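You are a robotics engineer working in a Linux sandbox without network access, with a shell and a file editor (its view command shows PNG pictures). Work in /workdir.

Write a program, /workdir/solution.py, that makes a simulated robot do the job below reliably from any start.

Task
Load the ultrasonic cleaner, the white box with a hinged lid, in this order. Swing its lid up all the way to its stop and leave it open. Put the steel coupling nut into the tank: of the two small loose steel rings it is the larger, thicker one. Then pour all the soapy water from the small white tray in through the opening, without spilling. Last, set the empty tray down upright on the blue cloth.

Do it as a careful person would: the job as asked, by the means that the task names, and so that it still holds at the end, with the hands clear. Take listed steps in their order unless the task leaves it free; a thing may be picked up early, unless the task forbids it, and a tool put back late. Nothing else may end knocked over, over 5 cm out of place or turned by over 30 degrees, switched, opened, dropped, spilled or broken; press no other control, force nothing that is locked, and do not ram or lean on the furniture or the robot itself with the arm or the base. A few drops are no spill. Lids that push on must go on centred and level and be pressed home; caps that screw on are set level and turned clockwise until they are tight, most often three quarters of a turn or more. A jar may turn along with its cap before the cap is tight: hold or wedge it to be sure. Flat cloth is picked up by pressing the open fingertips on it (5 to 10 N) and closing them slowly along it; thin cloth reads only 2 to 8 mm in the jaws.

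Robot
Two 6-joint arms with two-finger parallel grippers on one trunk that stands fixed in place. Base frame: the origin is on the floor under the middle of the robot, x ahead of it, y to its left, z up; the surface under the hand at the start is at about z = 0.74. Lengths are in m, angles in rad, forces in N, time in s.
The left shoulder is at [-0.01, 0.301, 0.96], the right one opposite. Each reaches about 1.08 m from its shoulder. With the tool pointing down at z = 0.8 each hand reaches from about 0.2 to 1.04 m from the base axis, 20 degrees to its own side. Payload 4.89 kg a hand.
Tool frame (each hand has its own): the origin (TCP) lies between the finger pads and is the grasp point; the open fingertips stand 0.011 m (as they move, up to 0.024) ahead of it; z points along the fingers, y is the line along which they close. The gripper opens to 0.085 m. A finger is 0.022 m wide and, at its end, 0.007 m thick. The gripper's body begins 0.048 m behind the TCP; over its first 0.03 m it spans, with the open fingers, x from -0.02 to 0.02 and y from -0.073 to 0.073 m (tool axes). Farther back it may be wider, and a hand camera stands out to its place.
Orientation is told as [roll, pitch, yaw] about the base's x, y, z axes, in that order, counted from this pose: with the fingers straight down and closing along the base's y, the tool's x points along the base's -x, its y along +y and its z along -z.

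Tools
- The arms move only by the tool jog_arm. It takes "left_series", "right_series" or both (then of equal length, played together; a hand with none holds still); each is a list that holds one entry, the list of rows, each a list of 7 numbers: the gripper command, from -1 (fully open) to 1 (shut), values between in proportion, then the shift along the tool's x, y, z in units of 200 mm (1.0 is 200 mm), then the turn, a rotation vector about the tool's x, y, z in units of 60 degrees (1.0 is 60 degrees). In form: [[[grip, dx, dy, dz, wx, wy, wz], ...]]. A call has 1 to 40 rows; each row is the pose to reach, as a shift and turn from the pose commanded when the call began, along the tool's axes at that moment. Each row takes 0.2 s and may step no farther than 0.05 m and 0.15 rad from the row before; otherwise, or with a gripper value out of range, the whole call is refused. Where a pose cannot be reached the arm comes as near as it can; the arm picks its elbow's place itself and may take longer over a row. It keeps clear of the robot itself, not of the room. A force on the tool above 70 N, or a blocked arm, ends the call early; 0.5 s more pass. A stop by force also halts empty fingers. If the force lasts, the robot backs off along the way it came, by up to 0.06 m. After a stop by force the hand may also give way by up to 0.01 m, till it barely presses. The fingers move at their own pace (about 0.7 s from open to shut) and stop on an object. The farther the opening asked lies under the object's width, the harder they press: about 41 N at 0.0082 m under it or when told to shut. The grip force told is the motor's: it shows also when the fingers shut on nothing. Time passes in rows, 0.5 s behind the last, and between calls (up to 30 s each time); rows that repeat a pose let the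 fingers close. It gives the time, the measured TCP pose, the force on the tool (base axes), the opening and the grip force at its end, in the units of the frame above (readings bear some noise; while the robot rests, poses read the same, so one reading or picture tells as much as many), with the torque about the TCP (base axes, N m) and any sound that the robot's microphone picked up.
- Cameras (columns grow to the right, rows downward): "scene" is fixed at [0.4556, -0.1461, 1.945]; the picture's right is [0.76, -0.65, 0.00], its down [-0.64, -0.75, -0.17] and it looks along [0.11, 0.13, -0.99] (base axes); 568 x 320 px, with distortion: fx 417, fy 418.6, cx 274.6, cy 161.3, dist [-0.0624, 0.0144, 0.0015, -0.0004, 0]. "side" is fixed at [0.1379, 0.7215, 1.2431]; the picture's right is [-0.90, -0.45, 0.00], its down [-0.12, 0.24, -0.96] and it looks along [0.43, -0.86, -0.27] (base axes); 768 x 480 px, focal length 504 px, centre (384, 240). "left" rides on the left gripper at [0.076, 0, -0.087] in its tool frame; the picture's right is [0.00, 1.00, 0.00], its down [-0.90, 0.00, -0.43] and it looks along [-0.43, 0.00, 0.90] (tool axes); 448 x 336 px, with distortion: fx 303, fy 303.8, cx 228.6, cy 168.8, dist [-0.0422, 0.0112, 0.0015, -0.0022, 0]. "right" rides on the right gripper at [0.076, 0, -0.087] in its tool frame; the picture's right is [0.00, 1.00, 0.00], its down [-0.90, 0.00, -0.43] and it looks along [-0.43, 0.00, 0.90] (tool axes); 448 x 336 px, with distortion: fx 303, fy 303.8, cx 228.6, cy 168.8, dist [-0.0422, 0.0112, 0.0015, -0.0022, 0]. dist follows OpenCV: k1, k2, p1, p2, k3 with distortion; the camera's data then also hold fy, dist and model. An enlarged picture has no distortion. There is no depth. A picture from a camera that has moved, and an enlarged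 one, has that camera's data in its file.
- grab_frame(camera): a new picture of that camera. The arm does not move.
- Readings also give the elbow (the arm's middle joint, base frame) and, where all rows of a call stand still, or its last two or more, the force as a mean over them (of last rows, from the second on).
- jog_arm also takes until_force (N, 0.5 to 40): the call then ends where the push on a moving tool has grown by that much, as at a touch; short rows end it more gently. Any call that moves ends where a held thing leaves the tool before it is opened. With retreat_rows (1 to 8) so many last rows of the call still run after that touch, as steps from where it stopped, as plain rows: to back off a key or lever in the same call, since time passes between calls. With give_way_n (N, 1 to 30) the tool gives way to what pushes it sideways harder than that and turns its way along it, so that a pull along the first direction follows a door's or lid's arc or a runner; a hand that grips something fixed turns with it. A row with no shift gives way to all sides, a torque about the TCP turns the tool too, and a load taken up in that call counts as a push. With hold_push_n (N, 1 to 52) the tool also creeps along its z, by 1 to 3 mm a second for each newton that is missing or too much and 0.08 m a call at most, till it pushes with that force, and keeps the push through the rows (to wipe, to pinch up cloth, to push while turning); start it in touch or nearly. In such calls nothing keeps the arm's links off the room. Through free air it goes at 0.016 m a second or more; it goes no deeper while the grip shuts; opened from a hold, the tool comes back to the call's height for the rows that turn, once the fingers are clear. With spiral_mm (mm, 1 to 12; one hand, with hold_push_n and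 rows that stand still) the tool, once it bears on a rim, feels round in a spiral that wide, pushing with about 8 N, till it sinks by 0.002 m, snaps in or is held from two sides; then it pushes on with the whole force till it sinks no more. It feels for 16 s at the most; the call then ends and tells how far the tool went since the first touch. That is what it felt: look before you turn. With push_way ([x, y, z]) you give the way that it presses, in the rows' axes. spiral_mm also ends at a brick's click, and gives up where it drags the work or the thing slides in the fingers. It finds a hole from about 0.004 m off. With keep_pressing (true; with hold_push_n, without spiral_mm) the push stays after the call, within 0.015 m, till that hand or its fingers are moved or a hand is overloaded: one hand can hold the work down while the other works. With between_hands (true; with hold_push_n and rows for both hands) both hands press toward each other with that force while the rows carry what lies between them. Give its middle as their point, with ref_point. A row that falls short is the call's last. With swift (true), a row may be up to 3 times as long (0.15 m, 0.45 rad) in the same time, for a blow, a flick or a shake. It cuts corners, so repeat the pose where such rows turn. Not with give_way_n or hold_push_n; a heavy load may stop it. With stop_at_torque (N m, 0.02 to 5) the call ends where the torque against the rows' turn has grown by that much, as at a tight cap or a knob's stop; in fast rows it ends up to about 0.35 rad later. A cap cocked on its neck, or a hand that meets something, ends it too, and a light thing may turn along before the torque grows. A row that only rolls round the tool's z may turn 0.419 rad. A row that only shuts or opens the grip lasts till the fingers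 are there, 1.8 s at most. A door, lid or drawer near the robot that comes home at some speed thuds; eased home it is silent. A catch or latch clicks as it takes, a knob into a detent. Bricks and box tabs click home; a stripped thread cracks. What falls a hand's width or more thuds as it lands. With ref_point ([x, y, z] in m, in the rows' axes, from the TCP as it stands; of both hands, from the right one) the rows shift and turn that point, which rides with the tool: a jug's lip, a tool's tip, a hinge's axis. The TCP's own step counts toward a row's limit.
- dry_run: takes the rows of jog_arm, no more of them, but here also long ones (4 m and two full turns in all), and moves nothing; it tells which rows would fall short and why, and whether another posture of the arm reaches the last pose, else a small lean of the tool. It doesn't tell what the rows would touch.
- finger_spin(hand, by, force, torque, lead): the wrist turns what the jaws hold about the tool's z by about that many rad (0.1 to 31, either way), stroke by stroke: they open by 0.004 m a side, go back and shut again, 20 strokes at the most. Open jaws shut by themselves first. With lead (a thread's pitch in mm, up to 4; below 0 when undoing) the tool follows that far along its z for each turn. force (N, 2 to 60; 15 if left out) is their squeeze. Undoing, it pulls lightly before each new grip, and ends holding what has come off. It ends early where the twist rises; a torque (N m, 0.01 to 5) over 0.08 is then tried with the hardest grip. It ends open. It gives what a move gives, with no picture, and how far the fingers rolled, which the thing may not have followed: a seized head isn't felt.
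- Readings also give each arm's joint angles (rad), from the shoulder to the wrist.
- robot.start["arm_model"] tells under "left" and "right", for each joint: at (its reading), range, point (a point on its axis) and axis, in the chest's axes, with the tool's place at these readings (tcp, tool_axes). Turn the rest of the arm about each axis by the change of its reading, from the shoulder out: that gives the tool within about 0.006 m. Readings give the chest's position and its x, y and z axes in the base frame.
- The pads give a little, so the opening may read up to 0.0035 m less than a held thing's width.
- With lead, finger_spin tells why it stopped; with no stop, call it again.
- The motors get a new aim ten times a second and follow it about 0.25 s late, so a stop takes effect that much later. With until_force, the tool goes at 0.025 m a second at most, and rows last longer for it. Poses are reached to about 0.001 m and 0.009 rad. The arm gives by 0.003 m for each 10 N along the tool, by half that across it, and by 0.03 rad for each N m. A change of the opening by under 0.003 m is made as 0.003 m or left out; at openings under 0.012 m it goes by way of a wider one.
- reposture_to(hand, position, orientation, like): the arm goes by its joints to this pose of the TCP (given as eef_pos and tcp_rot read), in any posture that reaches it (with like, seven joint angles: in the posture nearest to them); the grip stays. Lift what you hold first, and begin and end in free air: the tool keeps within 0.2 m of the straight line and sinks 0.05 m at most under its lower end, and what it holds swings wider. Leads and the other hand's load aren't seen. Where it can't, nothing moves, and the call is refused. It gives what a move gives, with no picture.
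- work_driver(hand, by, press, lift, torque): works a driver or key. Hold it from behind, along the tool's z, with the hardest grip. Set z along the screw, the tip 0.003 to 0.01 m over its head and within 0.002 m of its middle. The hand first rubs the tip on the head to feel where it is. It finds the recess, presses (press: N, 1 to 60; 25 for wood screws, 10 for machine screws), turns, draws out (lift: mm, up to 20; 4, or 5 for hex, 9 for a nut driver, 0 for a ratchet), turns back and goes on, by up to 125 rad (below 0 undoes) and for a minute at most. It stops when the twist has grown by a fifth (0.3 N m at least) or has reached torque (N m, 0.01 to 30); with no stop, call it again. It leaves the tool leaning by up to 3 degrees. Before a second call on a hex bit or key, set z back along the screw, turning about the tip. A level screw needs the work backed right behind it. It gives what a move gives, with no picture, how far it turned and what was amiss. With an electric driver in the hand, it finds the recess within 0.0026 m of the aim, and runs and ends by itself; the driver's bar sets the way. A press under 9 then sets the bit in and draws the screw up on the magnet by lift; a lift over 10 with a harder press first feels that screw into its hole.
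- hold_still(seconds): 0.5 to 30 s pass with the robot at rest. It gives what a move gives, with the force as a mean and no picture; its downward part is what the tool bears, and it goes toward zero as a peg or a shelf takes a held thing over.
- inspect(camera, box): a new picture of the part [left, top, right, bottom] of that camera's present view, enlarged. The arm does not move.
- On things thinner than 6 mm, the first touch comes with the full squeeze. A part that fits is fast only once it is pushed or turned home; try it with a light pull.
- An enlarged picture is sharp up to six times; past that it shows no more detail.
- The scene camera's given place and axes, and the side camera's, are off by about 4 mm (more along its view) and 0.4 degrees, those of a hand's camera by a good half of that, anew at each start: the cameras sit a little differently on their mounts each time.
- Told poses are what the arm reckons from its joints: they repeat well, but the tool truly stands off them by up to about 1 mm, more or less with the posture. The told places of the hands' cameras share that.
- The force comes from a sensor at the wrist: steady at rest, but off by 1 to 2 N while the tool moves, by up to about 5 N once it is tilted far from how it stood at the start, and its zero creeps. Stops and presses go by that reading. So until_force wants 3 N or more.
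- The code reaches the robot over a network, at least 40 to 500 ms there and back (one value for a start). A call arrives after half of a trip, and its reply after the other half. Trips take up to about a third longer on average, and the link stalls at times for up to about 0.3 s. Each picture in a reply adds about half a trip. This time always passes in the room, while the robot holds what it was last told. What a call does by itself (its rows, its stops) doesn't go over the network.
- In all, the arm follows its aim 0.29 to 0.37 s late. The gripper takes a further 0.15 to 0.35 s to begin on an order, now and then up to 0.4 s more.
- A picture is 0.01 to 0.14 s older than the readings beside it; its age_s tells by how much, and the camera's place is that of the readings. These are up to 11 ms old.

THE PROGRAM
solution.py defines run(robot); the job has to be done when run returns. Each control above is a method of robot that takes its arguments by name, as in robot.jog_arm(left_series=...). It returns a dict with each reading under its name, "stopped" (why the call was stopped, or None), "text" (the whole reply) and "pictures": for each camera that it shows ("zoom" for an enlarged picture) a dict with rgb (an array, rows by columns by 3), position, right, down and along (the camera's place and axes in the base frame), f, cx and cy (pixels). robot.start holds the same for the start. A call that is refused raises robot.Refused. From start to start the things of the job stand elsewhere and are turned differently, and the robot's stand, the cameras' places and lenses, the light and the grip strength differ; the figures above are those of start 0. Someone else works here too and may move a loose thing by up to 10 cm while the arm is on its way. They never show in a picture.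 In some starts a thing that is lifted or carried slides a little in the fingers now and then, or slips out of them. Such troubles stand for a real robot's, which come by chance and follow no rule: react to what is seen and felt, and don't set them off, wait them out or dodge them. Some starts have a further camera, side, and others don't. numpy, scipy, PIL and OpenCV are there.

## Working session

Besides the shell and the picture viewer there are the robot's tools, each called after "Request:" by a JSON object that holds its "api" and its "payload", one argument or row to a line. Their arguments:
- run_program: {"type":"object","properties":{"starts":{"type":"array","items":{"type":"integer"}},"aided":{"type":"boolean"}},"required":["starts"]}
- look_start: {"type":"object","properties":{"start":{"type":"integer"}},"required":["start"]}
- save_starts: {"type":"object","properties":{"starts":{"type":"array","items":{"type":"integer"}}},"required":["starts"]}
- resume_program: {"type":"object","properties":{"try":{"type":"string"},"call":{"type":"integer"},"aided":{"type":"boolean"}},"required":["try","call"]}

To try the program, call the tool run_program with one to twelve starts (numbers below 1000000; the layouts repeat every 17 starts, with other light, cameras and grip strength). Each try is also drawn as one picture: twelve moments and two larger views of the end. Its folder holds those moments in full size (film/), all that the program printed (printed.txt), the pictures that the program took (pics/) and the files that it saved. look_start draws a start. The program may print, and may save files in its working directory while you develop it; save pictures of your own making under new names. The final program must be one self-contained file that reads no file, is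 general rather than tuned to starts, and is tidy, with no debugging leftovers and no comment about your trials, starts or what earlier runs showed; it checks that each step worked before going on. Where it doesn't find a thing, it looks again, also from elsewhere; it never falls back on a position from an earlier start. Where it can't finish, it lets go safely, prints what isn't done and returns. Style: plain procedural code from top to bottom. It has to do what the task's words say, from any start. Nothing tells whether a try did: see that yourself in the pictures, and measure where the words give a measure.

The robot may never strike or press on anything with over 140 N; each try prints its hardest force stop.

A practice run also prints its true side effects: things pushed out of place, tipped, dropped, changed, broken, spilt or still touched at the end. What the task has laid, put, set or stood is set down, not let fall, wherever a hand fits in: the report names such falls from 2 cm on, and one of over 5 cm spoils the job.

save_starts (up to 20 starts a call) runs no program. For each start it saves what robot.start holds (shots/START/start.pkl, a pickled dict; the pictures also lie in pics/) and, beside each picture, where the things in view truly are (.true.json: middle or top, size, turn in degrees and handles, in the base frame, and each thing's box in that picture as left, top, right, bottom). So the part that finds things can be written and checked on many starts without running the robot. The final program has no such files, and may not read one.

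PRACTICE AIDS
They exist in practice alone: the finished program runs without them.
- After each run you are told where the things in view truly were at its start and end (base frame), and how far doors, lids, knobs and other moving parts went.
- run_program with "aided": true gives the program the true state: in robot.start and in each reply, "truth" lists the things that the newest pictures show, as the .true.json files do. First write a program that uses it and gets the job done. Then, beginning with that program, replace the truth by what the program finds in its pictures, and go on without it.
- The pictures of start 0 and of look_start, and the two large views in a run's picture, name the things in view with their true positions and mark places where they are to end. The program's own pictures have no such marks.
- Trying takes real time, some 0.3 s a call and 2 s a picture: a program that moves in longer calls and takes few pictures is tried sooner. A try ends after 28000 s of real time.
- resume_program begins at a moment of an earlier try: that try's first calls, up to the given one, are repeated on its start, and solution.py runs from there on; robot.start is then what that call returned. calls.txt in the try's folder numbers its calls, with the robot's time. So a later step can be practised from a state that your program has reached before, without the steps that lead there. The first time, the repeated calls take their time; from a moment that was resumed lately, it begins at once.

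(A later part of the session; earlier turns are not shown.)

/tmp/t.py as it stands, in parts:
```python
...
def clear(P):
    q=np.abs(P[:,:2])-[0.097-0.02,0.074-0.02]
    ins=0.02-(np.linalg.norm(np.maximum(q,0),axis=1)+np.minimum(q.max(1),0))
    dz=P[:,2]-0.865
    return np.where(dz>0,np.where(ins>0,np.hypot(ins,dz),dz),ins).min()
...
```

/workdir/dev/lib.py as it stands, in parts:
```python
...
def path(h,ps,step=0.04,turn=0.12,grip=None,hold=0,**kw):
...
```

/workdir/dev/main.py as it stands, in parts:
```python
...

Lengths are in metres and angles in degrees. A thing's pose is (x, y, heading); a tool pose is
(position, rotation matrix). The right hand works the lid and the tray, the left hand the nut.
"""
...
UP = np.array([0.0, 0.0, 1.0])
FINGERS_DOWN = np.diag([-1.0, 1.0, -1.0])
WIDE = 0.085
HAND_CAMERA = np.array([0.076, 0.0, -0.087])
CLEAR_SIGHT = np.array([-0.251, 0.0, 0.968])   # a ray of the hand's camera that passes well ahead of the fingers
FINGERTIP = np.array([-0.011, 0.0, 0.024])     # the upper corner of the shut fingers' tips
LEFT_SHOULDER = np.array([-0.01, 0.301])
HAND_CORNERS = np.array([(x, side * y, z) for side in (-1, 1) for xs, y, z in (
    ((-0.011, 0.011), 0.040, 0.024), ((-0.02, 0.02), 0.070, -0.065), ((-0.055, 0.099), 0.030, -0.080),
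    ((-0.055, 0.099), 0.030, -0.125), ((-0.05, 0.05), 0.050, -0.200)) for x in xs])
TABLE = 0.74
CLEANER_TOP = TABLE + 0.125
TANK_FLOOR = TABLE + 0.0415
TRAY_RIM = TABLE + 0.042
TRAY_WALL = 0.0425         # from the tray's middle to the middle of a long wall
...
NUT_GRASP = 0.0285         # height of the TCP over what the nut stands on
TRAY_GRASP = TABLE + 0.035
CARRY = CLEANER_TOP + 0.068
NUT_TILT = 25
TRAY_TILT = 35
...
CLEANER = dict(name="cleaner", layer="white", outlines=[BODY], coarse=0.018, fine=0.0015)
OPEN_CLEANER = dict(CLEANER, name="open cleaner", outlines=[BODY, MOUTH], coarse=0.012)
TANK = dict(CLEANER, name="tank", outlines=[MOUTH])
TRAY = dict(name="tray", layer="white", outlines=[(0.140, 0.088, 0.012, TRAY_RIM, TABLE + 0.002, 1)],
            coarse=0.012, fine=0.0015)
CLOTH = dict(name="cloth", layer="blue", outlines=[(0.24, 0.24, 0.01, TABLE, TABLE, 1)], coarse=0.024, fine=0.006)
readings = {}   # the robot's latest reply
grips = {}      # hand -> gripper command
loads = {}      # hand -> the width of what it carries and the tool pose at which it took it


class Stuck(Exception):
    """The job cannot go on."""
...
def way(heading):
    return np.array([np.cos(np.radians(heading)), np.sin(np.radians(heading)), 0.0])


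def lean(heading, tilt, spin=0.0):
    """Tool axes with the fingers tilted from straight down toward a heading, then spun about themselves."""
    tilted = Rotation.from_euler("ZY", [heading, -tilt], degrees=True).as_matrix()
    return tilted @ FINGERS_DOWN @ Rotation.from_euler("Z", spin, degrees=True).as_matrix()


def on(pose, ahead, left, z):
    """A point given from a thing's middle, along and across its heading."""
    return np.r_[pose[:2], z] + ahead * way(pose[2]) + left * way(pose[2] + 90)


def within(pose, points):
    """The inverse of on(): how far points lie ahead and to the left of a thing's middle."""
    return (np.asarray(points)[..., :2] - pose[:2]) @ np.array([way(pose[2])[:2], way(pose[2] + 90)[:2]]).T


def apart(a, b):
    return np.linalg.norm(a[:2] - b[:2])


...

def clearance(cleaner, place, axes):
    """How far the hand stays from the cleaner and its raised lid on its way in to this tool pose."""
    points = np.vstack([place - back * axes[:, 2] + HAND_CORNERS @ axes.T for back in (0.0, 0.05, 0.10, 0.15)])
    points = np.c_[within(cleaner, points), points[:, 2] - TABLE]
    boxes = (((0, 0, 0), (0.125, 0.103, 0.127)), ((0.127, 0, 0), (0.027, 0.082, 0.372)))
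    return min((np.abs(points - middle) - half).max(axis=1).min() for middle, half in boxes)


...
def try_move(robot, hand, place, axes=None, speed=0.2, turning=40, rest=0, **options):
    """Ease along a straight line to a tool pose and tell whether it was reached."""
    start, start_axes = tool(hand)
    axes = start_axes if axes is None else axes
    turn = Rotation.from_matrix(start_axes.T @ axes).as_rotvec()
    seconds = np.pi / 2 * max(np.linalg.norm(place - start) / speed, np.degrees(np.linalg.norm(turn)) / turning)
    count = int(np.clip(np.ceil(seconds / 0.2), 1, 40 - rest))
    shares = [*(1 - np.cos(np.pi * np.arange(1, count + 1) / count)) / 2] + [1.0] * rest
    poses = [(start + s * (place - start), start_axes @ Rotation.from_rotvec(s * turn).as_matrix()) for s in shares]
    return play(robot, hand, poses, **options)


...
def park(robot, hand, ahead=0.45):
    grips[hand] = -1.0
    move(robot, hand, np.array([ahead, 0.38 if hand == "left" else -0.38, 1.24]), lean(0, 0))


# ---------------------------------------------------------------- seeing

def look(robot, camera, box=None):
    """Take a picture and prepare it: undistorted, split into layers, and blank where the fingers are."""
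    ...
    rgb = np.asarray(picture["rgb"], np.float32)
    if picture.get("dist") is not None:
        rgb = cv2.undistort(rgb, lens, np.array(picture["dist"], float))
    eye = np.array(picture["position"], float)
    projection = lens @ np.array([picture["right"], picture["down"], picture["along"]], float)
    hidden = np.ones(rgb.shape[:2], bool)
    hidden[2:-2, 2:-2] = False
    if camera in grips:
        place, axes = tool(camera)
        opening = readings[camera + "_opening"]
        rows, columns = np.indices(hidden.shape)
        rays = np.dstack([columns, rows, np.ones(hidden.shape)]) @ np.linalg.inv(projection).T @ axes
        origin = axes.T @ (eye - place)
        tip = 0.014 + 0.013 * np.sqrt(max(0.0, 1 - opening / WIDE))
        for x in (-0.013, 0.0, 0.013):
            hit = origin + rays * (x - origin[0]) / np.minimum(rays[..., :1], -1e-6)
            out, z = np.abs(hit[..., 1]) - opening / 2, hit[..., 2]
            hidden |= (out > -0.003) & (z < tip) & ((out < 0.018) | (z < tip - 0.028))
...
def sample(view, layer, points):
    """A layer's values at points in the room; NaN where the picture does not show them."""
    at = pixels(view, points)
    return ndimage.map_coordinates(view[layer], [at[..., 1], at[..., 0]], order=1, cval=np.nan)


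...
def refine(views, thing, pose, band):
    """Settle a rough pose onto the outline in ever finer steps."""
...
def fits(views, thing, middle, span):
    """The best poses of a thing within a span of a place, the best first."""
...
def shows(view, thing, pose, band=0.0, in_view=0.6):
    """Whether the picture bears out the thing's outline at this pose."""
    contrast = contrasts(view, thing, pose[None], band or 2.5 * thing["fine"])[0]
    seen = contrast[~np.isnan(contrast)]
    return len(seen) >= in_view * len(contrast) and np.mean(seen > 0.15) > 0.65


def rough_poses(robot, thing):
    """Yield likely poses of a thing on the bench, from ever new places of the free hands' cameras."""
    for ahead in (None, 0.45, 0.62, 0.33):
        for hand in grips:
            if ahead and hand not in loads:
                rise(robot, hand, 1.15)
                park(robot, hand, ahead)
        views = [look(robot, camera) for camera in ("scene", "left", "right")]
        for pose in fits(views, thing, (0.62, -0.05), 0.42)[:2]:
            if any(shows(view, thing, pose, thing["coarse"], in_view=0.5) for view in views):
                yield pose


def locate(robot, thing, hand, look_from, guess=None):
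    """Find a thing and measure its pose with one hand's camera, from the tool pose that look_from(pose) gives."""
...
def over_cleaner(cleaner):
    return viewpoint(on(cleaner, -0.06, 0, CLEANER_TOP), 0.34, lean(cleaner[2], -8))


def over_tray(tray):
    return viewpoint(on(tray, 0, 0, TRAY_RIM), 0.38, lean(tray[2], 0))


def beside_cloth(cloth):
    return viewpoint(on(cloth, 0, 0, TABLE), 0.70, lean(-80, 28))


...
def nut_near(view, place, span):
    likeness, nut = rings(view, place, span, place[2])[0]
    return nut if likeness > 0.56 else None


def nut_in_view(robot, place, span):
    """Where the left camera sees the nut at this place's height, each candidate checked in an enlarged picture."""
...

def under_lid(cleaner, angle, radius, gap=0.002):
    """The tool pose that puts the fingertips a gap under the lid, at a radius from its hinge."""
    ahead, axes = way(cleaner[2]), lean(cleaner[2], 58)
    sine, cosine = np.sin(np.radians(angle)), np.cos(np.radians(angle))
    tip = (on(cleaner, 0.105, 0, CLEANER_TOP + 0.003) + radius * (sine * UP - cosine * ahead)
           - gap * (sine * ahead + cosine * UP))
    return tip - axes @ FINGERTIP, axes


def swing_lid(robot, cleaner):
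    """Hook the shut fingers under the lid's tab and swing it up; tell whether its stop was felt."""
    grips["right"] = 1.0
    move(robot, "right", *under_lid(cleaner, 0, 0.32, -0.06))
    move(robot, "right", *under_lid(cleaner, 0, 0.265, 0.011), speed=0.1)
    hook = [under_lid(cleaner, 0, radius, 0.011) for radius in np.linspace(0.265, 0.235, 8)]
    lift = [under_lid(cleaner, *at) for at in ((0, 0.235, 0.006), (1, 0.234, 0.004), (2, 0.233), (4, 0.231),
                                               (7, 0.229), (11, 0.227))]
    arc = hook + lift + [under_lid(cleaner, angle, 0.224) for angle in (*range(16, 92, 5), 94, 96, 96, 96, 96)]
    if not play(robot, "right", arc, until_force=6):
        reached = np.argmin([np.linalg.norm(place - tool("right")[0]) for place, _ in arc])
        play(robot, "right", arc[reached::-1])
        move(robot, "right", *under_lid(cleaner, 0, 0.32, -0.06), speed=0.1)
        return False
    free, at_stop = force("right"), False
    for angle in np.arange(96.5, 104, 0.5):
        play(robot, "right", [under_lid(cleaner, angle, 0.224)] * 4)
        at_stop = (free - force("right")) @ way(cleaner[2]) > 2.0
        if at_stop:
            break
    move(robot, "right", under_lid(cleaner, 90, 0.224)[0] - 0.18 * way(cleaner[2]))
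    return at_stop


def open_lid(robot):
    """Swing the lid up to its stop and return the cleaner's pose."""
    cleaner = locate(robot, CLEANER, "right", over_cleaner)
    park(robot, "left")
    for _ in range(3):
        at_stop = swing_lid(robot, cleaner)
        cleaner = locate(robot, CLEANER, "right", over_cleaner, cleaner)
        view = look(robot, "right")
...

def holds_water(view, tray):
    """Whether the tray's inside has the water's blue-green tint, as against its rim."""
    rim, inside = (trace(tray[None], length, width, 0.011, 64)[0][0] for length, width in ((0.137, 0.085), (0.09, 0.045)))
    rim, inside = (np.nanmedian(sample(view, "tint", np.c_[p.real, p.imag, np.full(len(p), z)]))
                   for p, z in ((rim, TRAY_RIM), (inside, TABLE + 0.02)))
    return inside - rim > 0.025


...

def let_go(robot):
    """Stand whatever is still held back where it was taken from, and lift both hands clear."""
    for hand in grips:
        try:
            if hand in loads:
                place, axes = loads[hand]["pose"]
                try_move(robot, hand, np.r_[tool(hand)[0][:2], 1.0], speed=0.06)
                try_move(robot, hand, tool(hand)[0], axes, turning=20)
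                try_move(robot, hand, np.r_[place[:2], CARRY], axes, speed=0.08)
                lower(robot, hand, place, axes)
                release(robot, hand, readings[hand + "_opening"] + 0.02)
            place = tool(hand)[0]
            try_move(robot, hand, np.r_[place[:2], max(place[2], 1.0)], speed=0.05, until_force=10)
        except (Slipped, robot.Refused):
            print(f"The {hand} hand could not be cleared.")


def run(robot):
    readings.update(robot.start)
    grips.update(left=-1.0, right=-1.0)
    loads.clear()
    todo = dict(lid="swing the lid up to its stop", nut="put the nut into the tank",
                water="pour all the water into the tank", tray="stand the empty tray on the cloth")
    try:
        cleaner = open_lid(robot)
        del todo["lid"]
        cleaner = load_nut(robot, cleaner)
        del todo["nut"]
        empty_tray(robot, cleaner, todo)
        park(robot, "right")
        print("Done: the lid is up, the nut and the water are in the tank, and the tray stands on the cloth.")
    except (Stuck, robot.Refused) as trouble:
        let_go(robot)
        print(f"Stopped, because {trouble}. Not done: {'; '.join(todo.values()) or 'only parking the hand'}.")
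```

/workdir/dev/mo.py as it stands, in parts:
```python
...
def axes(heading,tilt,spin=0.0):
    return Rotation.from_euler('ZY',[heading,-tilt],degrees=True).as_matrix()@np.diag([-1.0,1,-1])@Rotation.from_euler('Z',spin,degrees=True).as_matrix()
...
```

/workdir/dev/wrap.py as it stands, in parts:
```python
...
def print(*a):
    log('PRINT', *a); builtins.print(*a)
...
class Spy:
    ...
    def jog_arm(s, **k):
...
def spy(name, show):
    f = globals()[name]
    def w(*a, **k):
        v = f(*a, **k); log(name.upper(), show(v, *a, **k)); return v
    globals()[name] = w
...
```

```bash
cd /workdir; python - <<'E'
import re
s=open('dev/main.py').read()
def cut(a,b,new):
    global s
    i=s.index(a); j=s.index(b,i); s=s[:i]+new+s[j:]
s=s.replace('''A thing's pose is (x, y, heading); a tool pose is
(position, rotation matrix). The right hand works the lid and the tray, the left hand the nut.''','''A thing's pose is (x, y, heading). A tool pose is
(x, y, z, heading, tilt, spin): the fingers tilted from straight down toward the heading, then spun about
themselves. The right hand works the lid and the tray, the left hand the nut.''')
s=s.replace('''grips = {}      # hand -> gripper command
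''','''grips = {}      # hand -> gripper command
angles = {}     # hand -> heading, tilt and spin of its tool
''')
cut('def lean(','def on(','''def axes(heading, tilt, spin):
    tilted = Rotation.from_euler("ZY", [heading, -tilt], degrees=True).as_matrix()
    return tilted @ FINGERS_DOWN @ Rotation.from_euler("Z", spin, degrees=True).as_matrix()


def drawn_back(pose, distance):
    return np.r_[pose[:3] - distance * axes(*pose[3:])[:, 2], pose[3:]]


def at_height(pose, z):
    return np.r_[pose[:2], z, pose[3:]]


''')
cut('def clearance(','# ---------------------------------------------------------------- seeing','''def clearance(cleaner, pose):
    """How far the hand stays from the cleaner and its raised lid on its way in to this tool pose."""
    corners = HAND_CORNERS @ axes(*pose[3:]).T
    points = np.vstack([drawn_back(pose, back)[:3] + corners for back in (0.0, 0.05, 0.10, 0.15)])
    points = np.c_[within(cleaner, points), points[:, 2] - TABLE]
    boxes = (((0, 0, 0), (0.125, 0.103, 0.127)), ((0.127, 0, 0), (0.027, 0.082, 0.372)))
    return min((np.abs(points - middle) - half).max(axis=1).min() for middle, half in boxes)


def viewpoint(point, distance, heading, tilt, spin=0):
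    """The tool pose from which the hand's camera has a clear sight of a point."""
    return np.r_[point - axes(heading, tilt, spin) @ (distance * CLEAR_SIGHT + HAND_CAMERA), heading, tilt, spin]


# ---------------------------------------------------------------- moving

def need(worked, trouble):
    if not worked:
        raise Stuck(trouble)


def tool(hand):
    """The measured position and axes of a hand's tool."""
    turn = Rotation.from_euler("xyz", readings[hand + "_tcp_rot"]).as_matrix()
    return np.array(readings[hand + "_eef_pos"]), turn @ FINGERS_DOWN


def here(hand):
    return np.r_[readings[hand + "_eef_pos"], angles[hand]]


def force(hand):
    return np.array(readings[hand + "_wrist_force"])


def step_to(hand, pose):
    """The shift and the turn (rad) from a hand's tool to a pose, in the tool's axes."""
    place, frame = tool(hand)
    return frame.T @ (pose[:3] - place), Rotation.from_matrix(frame.T @ axes(*pose[3:])).as_rotvec()


def miss(hand, pose):
    shift, turn = step_to(hand, pose)
    return np.linalg.norm(shift) + 0.1 * np.linalg.norm(turn)


def play(robot, hand, poses, **options):
    """Go through the tool poses, one a row, and tell whether the last one was reached."""
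    steps = [step_to(hand, pose) for pose in poses]
    rows = [np.r_[grips[hand], shift / 0.2, turn / np.radians(60)].tolist() for shift, turn in steps]
    readings.update(robot.jog_arm(**{hand + "_series": [rows]}, **options))
    arrived = not readings["stopped"] and miss(hand, poses[-1]) < 0.008
    angles[hand] = (poses[-1] if arrived else min(poses, key=lambda pose: miss(hand, pose)))[3:]
    if hand in loads and readings[hand + "_opening"] < loads[hand]["width"] / 2:
        del loads[hand]
        raise Slipped
    return arrived


def try_move(robot, hand, pose, speed=0.2, turning=40, rest=0, **options):
    """Ease along a straight line to a tool pose and tell whether it was reached."""
    start = here(hand)
    change = pose - start
    seconds = np.pi / 2 * max(np.linalg.norm(change[:3]) / speed, np.abs(change[3:]).sum() / turning)
    count = max(1, int(np.ceil(seconds / 0.2)))
    if count + rest > 40:
        return (try_move(robot, hand, start + change / 2, speed, turning, **options)
                and try_move(robot, hand, pose, speed, turning, rest, **options))
    shares = (1 - np.cos(np.pi * np.arange(1, count + 1) / count)) / 2
    return play(robot, hand, [start + share * change for share in shares] + [pose] * rest, **options)


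def move(robot, hand, pose, **pace):
    """Move through free air; a second go makes up for a row that fell short."""
    if not try_move(robot, hand, pose, **pace):
        need(not readings["stopped"], f"the {hand} hand met something on its way")
        need(try_move(robot, hand, pose, **pace), f"the {hand} hand cannot reach where it has to go")


def rise(robot, hand, height, speed=0.12):
    if here(hand)[2] < height - 0.002:
        move(robot, hand, at_height(here(hand), height), speed=speed)


def park(robot, hand, ahead=0.45):
    """Raise an empty hand to its own side, from where its camera overlooks the bench."""
    rise(robot, hand, 1.05)
    want_opening(hand, WIDE)
    move(robot, hand, np.array([ahead, 0.38 if hand == "left" else -0.38, 1.24, 0, 0, 0]))


def want_opening(hand, opening):
    """Have the fingers go to this opening along with the next move."""
    grips[hand] = float(np.clip(1 - 2 * opening / WIDE, -1, 1))


def release(robot, hand, opening):
    loads.pop(hand, None)
    want_opening(hand, opening)
    play(robot, hand, [here(hand)])


def take(robot, hand, thinnest, thickest):
    """Shut the fingers and tell whether they hold something of the right width; if not, open them as before."""
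    before = readings[hand + "_opening"]
    want_opening(hand, 0.0)
    play(robot, hand, [here(hand)] * 3)
    width = readings[hand + "_opening"]
    if thinnest < width < thickest:
        loads[hand] = dict(width=width, pose=here(hand))
    else:
        release(robot, hand, before)
    return hand in loads


def lower(robot, hand, pose):
    """Sink slowly until the load touches down, at about this pose; return how far above it that was."""
    heights = np.arange(here(hand)[2], pose[2] - 0.009, -0.002)[1:]
    for first in range(0, len(heights), 40):
        if not play(robot, hand, [at_height(pose, z) for z in heights[first:first + 40]], until_force=4):
            break
    return here(hand)[2] - pose[2]


''')
s=s.replace('''        place, axes = tool(camera)
''','''        place, frame = tool(camera)
''').replace(".T @ axes\n        origin = axes.T @",".T @ frame\n        origin = frame.T @")
s=s.replace('''                rise(robot, hand, 1.15)
''','').replace('''            grips[hand] = -1.0
            move(robot, hand, *look_from(pose))''','''            want_opening(hand, WIDE)
            move(robot, hand, look_from(pose))''')
s=s.replace("0.34, lean(cleaner[2], -8))","0.34, cleaner[2], -8)").replace("0.38, lean(tray[2], 0))","0.38, tray[2], 0)").replace("0.70, lean(-80, 28))","0.70, -90, 28)")
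cut('def under_lid(','def holds_water(','''def under_lid(cleaner, angle, radius, gap=0.002):
    """The tool pose that puts the fingertips a gap under the lid, at a radius from its hinge."""
    ahead, lean = way(cleaner[2]), (cleaner[2], 58, 0)
    sine, cosine = np.sin(np.radians(angle)), np.cos(np.radians(angle))
    tip = (on(cleaner, 0.105, 0, CLEANER_TOP + 0.003) + radius * (sine * UP - cosine * ahead)
           - gap * (sine * ahead + cosine * UP))
    return np.r_[tip - axes(*lean) @ FINGERTIP, lean]


def swing_lid(robot, cleaner):
    """Hook the shut fingers under the lid's tab and swing it up; tell whether its stop was felt."""
    before_lid = under_lid(cleaner, 0, 0.32, -0.06)
    want_opening("right", 0.0)
    move(robot, "right", before_lid)
    move(robot, "right", under_lid(cleaner, 0, 0.265, 0.011), speed=0.1)
    hook = [(0, radius, 0.011) for radius in np.linspace(0.265, 0.235, 8)]
    lift = [(0, 0.235, 0.006), (1, 0.234, 0.004), (2, 0.233), (4, 0.231), (7, 0.229), (11, 0.227)]
    swing = [(angle, 0.224) for angle in (*range(16, 92, 5), 94, 96, 96, 96, 96)]
    arc = [under_lid(cleaner, *station) for station in hook + lift + swing]
    if not play(robot, "right", arc, until_force=6):
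        play(robot, "right", arc[np.argmin([miss("right", pose) for pose in arc])::-1])
        move(robot, "right", before_lid, speed=0.1)
        return False
    free, at_stop = force("right"), False
    for angle in np.arange(96.5, 104, 0.5):
        play(robot, "right", [under_lid(cleaner, angle, 0.224)] * 4)
        at_stop = (free - force("right")) @ way(cleaner[2]) > 2.0
        if at_stop:
            break
    move(robot, "right", under_lid(cleaner, 90, 0.224, 0.18))
    return at_stop


def open_lid(robot):
    """Swing the lid up to its stop and return the cleaner's pose."""
    park(robot, "left")
    cleaner = locate(robot, CLEANER, "right", over_cleaner)
    for _ in range(3):
        at_stop = swing_lid(robot, cleaner)
        cleaner = locate(robot, CLEANER, "right", over_cleaner, cleaner)
        view = look(robot, "right")
        if at_stop and shows(view, TANK, cleaner, 0.007):
            park(robot, "right")
            return refine([view], OPEN_CLEANER, cleaner, 0.004)
    raise Stuck("the lid did not come up to its stop")


# ---------------------------------------------------------------- the nut

def reaching(place, aside):
    """Angles for the left tool at a place: leaning about along the arm, its camera on the far side, looking down."""
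    x, y = place[:2] - LEFT_SHOULDER
    return np.degrees(np.arctan2(y, x)) + 11 + aside, NUT_TILT, 180


def find_nut(robot, cleaner, first=None):
    """Search the bench round the cleaner for the nut and return the point that it stands on."""
    spots = [on(cleaner, ahead, left, TABLE) for ahead, left in (
        (0.08, 0.25), (-0.10, 0.25), (0.08, 0.36), (-0.26, 0.05), (-0.26, 0.35), (0.12, 0.21))]
    for spot in spots if first is None else [np.r_[first[:2], TABLE]] + spots:
        rise(robot, "left", 1.0)
        want_opening("left", WIDE)
        if try_move(robot, "left", viewpoint(spot, 0.42, *reaching(spot, 0))):
            nut = nut_in_view(robot, spot, 0.19)
            if nut is not None:
                return nut
    return None


def nut_grasp(nut, aside):
    lean = reaching(nut, aside)
    return np.r_[nut + NUT_GRASP * UP - 0.004 * way(lean[0]), lean]


def pick_nut(robot, cleaner, nut):
    """Close in on the nut, checking its place at each halt, and grip it; tell whether it is held."""
    blocked = 0
    for _ in range(6):
        asides = [aside for aside in (0, 30, 60, 90) if clearance(cleaner, nut_grasp(nut, aside)) > 0.003]
        if not asides:
            return False
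        aside = asides[blocked % len(asides)]
        want_opening("left", 0.052)
        move(robot, "left", drawn_back(nut_grasp(nut, aside), 0.15))
        aimed, nut = nut, nut_near(look(robot, "left"), nut, 0.11)
        if nut is None:
            return False
        if apart(nut, aimed) > 0.015:
            continue
        for back in (0.04, 0.0):
            if not try_move(robot, "left", drawn_back(nut_grasp(nut, aside), back), speed=0.04, until_force=5):
                blocked += 1
                break
            seen = nut_near(look(robot, "left"), nut, 0.01)
            if seen is None or apart(seen, nut) > 0.005:
                break
            nut = seen
        else:
            if take(robot, "left", 0.028, 0.037):
                return True
        move(robot, "left", drawn_back(here("left"), 0.06), speed=0.08)
    return False


def tank_spot(cleaner):
    """The left tool pose that stands the nut on the tank's floor with the hand clear of the rim."""
    place = on(cleaner, -0.012, -0.010, TANK_FLOOR + NUT_GRASP)
    heading, tilt, spin = reaching(place, -4)
    return np.r_[place, max(heading, cleaner[2] - 20), tilt, spin]


def over_tank(cleaner):
    return drawn_back(at_height(tank_spot(cleaner), CLEANER_TOP - 0.015), 0.13)


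def place_nut(robot, cleaner):
    """Carry the held nut over the tank, lower it until it touches the floor and let go; return the cleaner's pose."""
    lift = max(0.02, CARRY - here("left")[2]) / np.cos(np.radians(NUT_TILT))
    move(robot, "left", drawn_back(here("left"), lift), speed=0.15)
    for _ in range(4):
        move(robot, "left", over_tank(cleaner))
        view = look(robot, "left")
        seen = refine([view], OPEN_CLEANER, cleaner, 0.008)
        if not shows(view, OPEN_CLEANER, seen, 0.005, in_view=0.3):
            cleaner = fits([view, look(robot, "scene")], OPEN_CLEANER, cleaner, 0.13)[0]
            continue
        cleaner = (cleaner + seen) / 2 if apart(seen, cleaner) < 0.01 else seen
        spot = tank_spot(cleaner)
        move(robot, "left", at_height(spot, CLEANER_TOP - 0.01), speed=0.1)
        if lower(robot, "left", spot) < 0.015:
            release(robot, "left", 0.040)
            return cleaner
        rise(robot, "left", CLEANER_TOP + 0.005, speed=0.05)
    raise Stuck("the nut could not be lowered into the tank")


def load_nut(robot, cleaner):
    """Put the nut into the tank, fetching it again if it slips; return the cleaner's pose."""
    nut = find_nut(robot, cleaner)
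    for _ in range(6):
        need(nut is not None, "the nut was not found")
        if not pick_nut(robot, cleaner, nut):
            nut = find_nut(robot, cleaner, nut)
            continue
        try:
            cleaner = place_nut(robot, cleaner)
        except Slipped:
            print("The nut slipped out of the fingers; looking for it.")
        let_go_at = here("left")
        over_mouth = np.all(np.abs(within(cleaner, let_go_at)) < (0.075, 0.05))
        rise(robot, "left", CLEANER_TOP + 0.005 if over_mouth else CARRY, speed=0.06)
        move(robot, "left", over_tank(cleaner), speed=0.12)
        release(robot, "left", WIDE)
        if nut_in_view(robot, on(cleaner, 0, 0, TANK_FLOOR), 0.08) is None:
            nut = nut_in_view(robot, on(cleaner, 0, 0, CLEANER_TOP), 0.11)
            if nut is None:
                nut = find_nut(robot, cleaner, None if over_mouth else let_go_at)
            if nut is not None or not over_mouth:
                continue
            print("The nut was let go within the tank's mouth and lies nowhere outside it.")
        park(robot, "left")
        return cleaner
    raise Stuck("the nut could not be picked up")


# ---------------------------------------------------------------- the tray

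def tray_grasp(middle, heading, side):
    """The right tool pose that pinches the left (side 1) or right (side -1) long wall of a standing tray."""
    return np.r_[on(np.r_[middle[:2], heading], -0.005, side * TRAY_WALL, TRAY_GRASP), heading, TRAY_TILT, 0]


def tray_grasps(cleaner, tray):
    """The ways to take the tray, as (heading, side): first those well clear of the cleaner that turn the wrist least."""
    ways = []
    for heading in tray[2] + np.array([-180, 0, 180]):
        for side in (1, -1):
            gap = clearance(cleaner, tray_grasp(tray, heading, side))
            turning = abs(heading - tray[2]) / 3 + abs(heading - cleaner[2] - 90 * side)
            if gap > 0.003 and abs(heading - cleaner[2]) < 115:
                ways.append((turning - 4000 * min(gap, 0.025), heading, side))
    return [(heading, side) for _, heading, side in sorted(ways)]


def end_wall_in_place(view, tray, heading, side):
    """Whether the foot of the tray's near end shows where it should, with the fingers astride the long wall."""
    pose = np.r_[tray[:2], heading]
    points = [[on(pose, ahead, side * left, TABLE + 0.002) for left in (0.005, 0.015, 0.025)]
              for ahead in np.arange(-0.080, -0.056, 0.001)]
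    profile = sample(view, "white", np.array(points)).mean(axis=1)
    return np.nan_to_num(profile[3:] - profile[:-3]).max() > 20


def pick_tray(robot, cleaner, tray):
    """Pinch the tray by a long wall and lift it; return the side that is held."""
    blocked, doubted = 0, []
    for _ in range(6):
        rise(robot, "right", CARRY)
        tray = locate(robot, TRAY, "right", over_tray, tray)
        ways = tray_grasps(cleaner, tray)
        need(ways, "there is no room for the hand at the tray")
        heading, side = ways[blocked % len(ways)]
        want_opening("right", 0.035)
        if abs(heading - tray[2]) > 90:
            move(robot, "right", np.r_[here("right")[:3], heading, 0, 0])
        move(robot, "right", drawn_back(tray_grasp(tray, heading, side), 0.13))
        view = look(robot, "right")
        seen = refine([view], TRAY, tray, 0.005)
        if apart(seen, tray) > 0.012 or not shows(view, TRAY, seen, 0.003):
            continue
        tray = np.r_[(seen[:2] + tray[:2]) / 2, tray[2]]
        if not try_move(robot, "right", tray_grasp(tray, heading, side), speed=0.04, until_force=5):
            blocked += 1
        elif any(apart(tray, pose) < 0.005 for pose in doubted) or end_wall_in_place(look(robot, "right"), tray, heading, side):
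            if take(robot, "right", 0.001, 0.008):
                rise(robot, "right", TRAY_GRASP + 0.02, speed=0.03)
                rise(robot, "right", CARRY, speed=0.06)
                return side
        else:
            doubted.append(tray)
        move(robot, "right", drawn_back(here("right"), 0.07), speed=0.08)
    raise Stuck("the tray could not be picked up")


def pouring(cleaner, side, angle):
    """The right tool pose with the tray tipped by an angle about its far lip, which hangs over the tank's middle."""
    heading = cleaner[2] + 90 * side
    ahead = way(heading)
    sine, cosine = np.sin(np.radians(angle)), np.cos(np.radians(angle))
    lip = on(cleaner, 0, 0, CLEANER_TOP + np.interp(angle, (0, 15, 45), (0.075, 0.055, 0.025))) - 0.005 * ahead
    place = (lip - 0.075 * (cosine * ahead - sine * UP) - (TRAY_RIM - TRAY_GRASP) * (sine * ahead + cosine * UP)
             + side * TRAY_WALL * way(heading + 90))
    return np.r_[place, heading, TRAY_TILT - angle, 0]


def pour(robot, cleaner, side):
    """Tip the held tray past upright over the tank and level it again; return the weight that it lost."""
    move(robot, "right", pouring(cleaner, side, 0), speed=0.08, turning=22, rest=4)
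    full = force("right")[2]
    for first, last, rest in ((0, 35, 3), (35, 70, 3), (70, 105, 14), (105, 0, 4)):
        tips = [*np.linspace(first, last, 23)[1:]] + [last] * rest
        need(play(robot, "right", [pouring(cleaner, side, angle) for angle in tips]), "the tray could not be tipped")
    return force("right")[2] - full


def set_on_cloth(robot, cloth, side):
    """Stand the held tray on the middle of the cloth; return the poses of tray and cloth."""
    heading = 25 + 35 * side
    for _ in range(3):
        spot = tray_grasp(cloth, heading, side)
        move(robot, "right", at_height(spot, CARRY), speed=0.15, turning=30)
        aimed, cloth = cloth, fits([look(robot, camera) for camera in ("left", "scene")], CLOTH, cloth, 0.13)[0]
        if apart(cloth, aimed) < 0.02:
            break
    move(robot, "right", at_height(spot, TRAY_GRASP + 0.035), speed=0.1)
    need(lower(robot, "right", spot) < 0.03, "something is in the tray's way on the cloth")
    release(robot, "right", 0.035)
    rise(robot, "right", CARRY, speed=0.1)
    return np.r_[aimed[:2], heading], cloth


''')
cut('def let_go(','def run(','''def let_go(robot):
    """Stand whatever is still held back where it was taken from, and lift both hands clear."""
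    for hand in grips:
        try:
            if hand in loads:
                taken_at = loads[hand]["pose"]
                try_move(robot, hand, at_height(here(hand), 1.0), speed=0.06)
                try_move(robot, hand, np.r_[here(hand)[:4], taken_at[4:]], turning=20)
                try_move(robot, hand, at_height(taken_at, CARRY), speed=0.08, turning=20)
                lower(robot, hand, taken_at)
                release(robot, hand, readings[hand + "_opening"] + 0.02)
            try_move(robot, hand, at_height(here(hand), max(here(hand)[2], 1.0)), speed=0.05, until_force=10)
        except (Slipped, robot.Refused):
            print(f"The {hand} hand could not be cleared.")


''')
s=s.replace('''    grips.update(left=-1.0, right=-1.0)
    loads.clear()
''','''    loads.clear()
    for hand in ("left", "right"):
        _, pitch, yaw = np.degrees(readings[hand + "_tcp_rot"])
        angles[hand] = np.array([yaw, -pitch, 0.0])
        want_opening(hand, WIDE)
''')
open('dev/main.py','w').write(s)
E
cat >> dev/wrap.py <<'E'
spy('end_wall_in_place', lambda v, *a: v)
E
cat > /tmp/k.py <<'E'
import sys; sys.path.insert(0,'/workdir/dev')
import main as M, kin, numpy as np
np.set_printoptions(suppress=True,linewidth=200)
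def chain(h,poses,tags):
    q=None; prev=np.array([0.45,0.38 if h=='left' else -0.38,1.24,0,0,0])
    for p,t in zip(poses,tags):
        for s in np.linspace(0,1,8):
            x=prev+s*(p-prev); q,e,_=kin.ik(h,x[:3],M.axes(*x[3:]),q)
        print('  %-12s'%t,p.round(2),'err %.3f'%e,q.round(2)[[0,1,3,4,5,6]]); prev=p
for c in ([0.721,-0.146,-1.5],[0.821,-0.146,-1.5],[0.821,-0.246,-1.5]):
    c=np.array(c); print(c)
    cl=c+[-0.354,0.294,0]
    chain('left',[M.beside_cloth(cl),M.beside_cloth(cl+[-0.07,0.07,0]),M.viewpoint(M.on(cl,0,0,0.74),0.7,-105,28)],['cloth','cloth moved','-105'])
    sp=[M.on(c,a,l,0.74) for a,l in ((0.08, 0.25), (-0.10, 0.25), (0.08, 0.36), (-0.26, 0.05), (-0.26, 0.35), (0.12, 0.21),(0,0.05))]
    nut=M.on(c,0.121,0.241,0.74)
    chain('left',[M.viewpoint(s,0.42,*M.reaching(s,0)) for s in sp]+[M.drawn_back(M.nut_grasp(nut,0),0.15),M.nut_grasp(nut,0),M.nut_grasp(nut+[0.05,0,0],0),M.nut_grasp(nut,30),M.over_tank(c),M.tank_spot(c)],['spot']*7+['nut back','nut','nut+5','nut30','overtank','tank'])
E
python /tmp/k.py
```

```text
[ 0.721 -0.146 -1.5  ]
  cloth        [  0.37   0.51   1.21 -90.    28.     0.  ] err 0.000 [-0.96 -0.3   1.61  0.9   1.3  -2.59]
  cloth moved  [  0.3    0.58   1.21 -90.    28.     0.  ] err 0.000 [-1.24 -0.3   1.6   0.83  1.42 -2.85]
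  -105         [   0.46    0.5     1.21 -105.     28.      0.  ] err 0.000 [-0.7  -0.05  1.41  0.94  1.3  -2.59]
  spot         [  0.7    0.11   1.04  -2.69  25.   180.  ] err 0.000 [ 0.3   0.35  1.58  2.36  1.68 -2.91]
  spot         [  0.52   0.12   1.04  -5.96  25.   180.  ] err 0.000 [ 0.39 -0.01  2.02  2.42  1.69 -2.88]
  spot         [  0.7    0.2    1.04   4.79  25.   180.  ] err 0.000 [ 0.16  0.28  1.68  2.38  1.67 -2.92]
  spot         [  0.37  -0.04   1.04 -28.56  25.   180.  ] err 0.000 [ 0.79 -0.01  2.01  2.42  1.69 -2.88]
  spot         [  0.36   0.21   1.04   0.35  25.   180.  ] err 0.000 [ 0.33 -0.52  2.37  2.26  1.71 -2.83]
  spot         [  0.74   0.07   1.04  -4.67  25.   180.  ] err 0.000 [ 0.33  0.47  1.41  2.3   1.68 -2.91]
  spot         [  0.62  -0.06   1.04 -17.46  25.   180.  ] err 0.000 [ 0.57  0.41  1.49  2.33  1.68 -2.9 ]
  nut back     [  0.78   0.09   0.9   -2.7   25.   180.  ] err 0.000 [ 0.28  0.67  1.47  2.57  1.67 -2.93]
  nut          [  0.84   0.09   0.77  -2.7   25.   180.  ] err 0.000 [ 0.26  0.98  1.29  2.7   1.66 -2.94]
  nut+5        [  0.89   0.09   0.77  -1.97  25.   180.  ] err 0.000 [ 0.25  1.07  1.09  2.59  1.66 -2.95]
  nut30        [  0.84   0.09   0.77  27.3   25.   180.  ] err 0.000 [ 0.33  1.02  1.16  2.5   1.88 -2.39]
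  overtank     [  0.66  -0.14   0.97 -21.5   25.   180.  ] err 0.000 [ 0.61  0.65  1.32  2.4   1.67 -2.92]
  tank         [  0.71  -0.16   0.81 -21.5   25.   180.  ] err 0.000 [ 0.6   0.95  1.22  2.59  1.66 -2.94]
[ 0.821 -0.146 -1.5  ]
  cloth        [  0.47   0.51   1.21 -90.    28.     0.  ] err 0.000 [-0.77 -0.1   1.46  1.01  1.23 -2.4 ]
  cloth moved  [  0.4    0.58   1.21 -90.    28.     0.  ] err 0.000 [-1.   -0.14  1.48  0.92  1.31 -2.63]
  -105         [   0.56    0.5     1.21 -105.     28.      0.  ] err 0.000 [-0.58  0.17  1.18  0.97  1.25 -2.48]
  spot         [  0.8    0.1    1.04  -1.25  25.   180.  ] err 0.000 [ 0.27  0.56  1.26  2.25  1.67 -2.92]
  spot         [  0.62   0.11   1.04  -3.77  25.   180.  ] err 0.000 [ 0.33  0.19  1.79  2.41  1.68 -2.9 ]
  spot         [  0.8    0.2    1.04   5.46  25.   180.  ] err 0.000 [ 0.14  0.49  1.37  2.29  1.67 -2.92]
  spot         [  0.46  -0.05   1.04 -23.28  25.   180.  ] err 0.000 [ 0.69  0.14  1.85  2.41  1.69 -2.89]
  spot         [  0.46   0.21   1.04   2.15  25.   180.  ] err 0.000 [ 0.26 -0.26  2.22  2.38  1.69 -2.87]
  spot         [  0.84   0.07   1.04  -3.1   25.   180.  ] err 0.000 [ 0.3   0.69  1.05  2.17  1.67 -2.92]
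  spot         [  0.72  -0.07   1.04 -14.5   25.   180.  ] err 0.000 [ 0.51  0.6   1.2   2.23  1.68 -2.91]
  nut back     [  0.88   0.09   0.9   -1.32  25.   180.  ] err 0.000 [ 0.25  0.87  1.1   2.39  1.67 -2.93]
  nut          [  0.94   0.09   0.77  -1.32  25.   180.  ] err 0.000 [ 0.24  1.19  0.84  2.46  1.66 -2.95]
  nut+5        [  0.99   0.09   0.77  -0.72  25.   180.  ] err 0.000 [ 0.22  1.36  0.48  2.27  1.66 -2.95]
  nut30        [  0.94   0.09   0.77  28.68  25.   180.  ] err 0.000 [ 0.29  1.27  0.64  2.22  1.88 -2.4 ]
  overtank     [  0.76  -0.14   0.97 -21.5   25.   180.  ] err 0.000 [ 0.54  0.83  1.    2.26  1.64 -2.99]
  tank         [  0.81  -0.16   0.81 -21.5   25.   180.  ] err 0.000 [ 0.53  1.13  0.84  2.4   1.64 -3.  ]
[ 0.821 -0.246 -1.5  ]
  cloth        [  0.47   0.41   1.21 -90.    28.     0.  ] err 0.000 [-0.58 -0.19  1.56  1.08  1.17 -2.21]
  cloth moved  [  0.4    0.48   1.21 -90.    28.     0.  ] err 0.000 [-0.84 -0.28  1.6   0.94  1.25 -2.48]
  -105         [   0.56    0.4     1.21 -105.     28.      0.  ] err 0.000 [-0.42  0.1   1.27  1.05  1.2  -2.31]
  spot         [  0.8    0.02   1.04  -7.06  25.   180.  ] err 0.000 [ 0.37  0.66  1.1   2.19  1.67 -2.92]
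  spot         [  0.62   0.03   1.04 -10.76  25.   180.  ] err 0.000 [ 0.45  0.29  1.66  2.38  1.68 -2.9 ]
  spot         [  0.8    0.11   1.04  -0.62  25.   180.  ] err 0.000 [ 0.26  0.56  1.27  2.25  1.67 -2.92]
  spot         [  0.47  -0.14   1.04 -29.58  25.   180.  ] err 0.000 [ 0.78  0.3   1.65  2.37  1.68 -2.9 ]
  spot         [  0.46   0.12   1.04  -7.16  25.   180.  ] err 0.000 [ 0.42 -0.14  2.13  2.41  1.7  -2.87]
  spot         [  0.84  -0.02   1.04  -8.58  25.   180.  ] err 0.000 [ 0.39  0.81  0.84  2.08  1.67 -2.92]
  spot         [  0.72  -0.16   1.04 -19.84  25.   180.  ] err 0.000 [ 0.6   0.76  0.93  2.12  1.68 -2.91]
  nut back     [  0.88  -0.     0.9   -6.89  25.   180.  ] err 0.000 [ 0.35  0.97  0.9   2.3   1.67 -2.93]
  nut          [  0.94  -0.01   0.77  -6.89  25.   180.  ] err 0.000 [ 0.34  1.32  0.56  2.31  1.66 -2.95]
  nut+5        [  0.99  -0.01   0.77  -6.05  25.   180.  ] err 0.171 [ 0.32  1.63  0.03  1.96  1.66 -2.95]
  nut30        [  0.94  -0.01   0.77  23.11  25.   180.  ] err 0.000 [ 0.39  1.51  0.14  1.96  1.88 -2.4 ]
  overtank     [  0.76  -0.24   0.97 -21.5   25.   180.  ] err 0.000 [ 0.64  1.06  0.57  2.05  1.68 -2.9 ]
  tank         [  0.81  -0.26   0.81 -21.5   25.   180.  ] err 0.000 [ 0.63  1.44  0.19  2.06  1.68 -2.91]
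```

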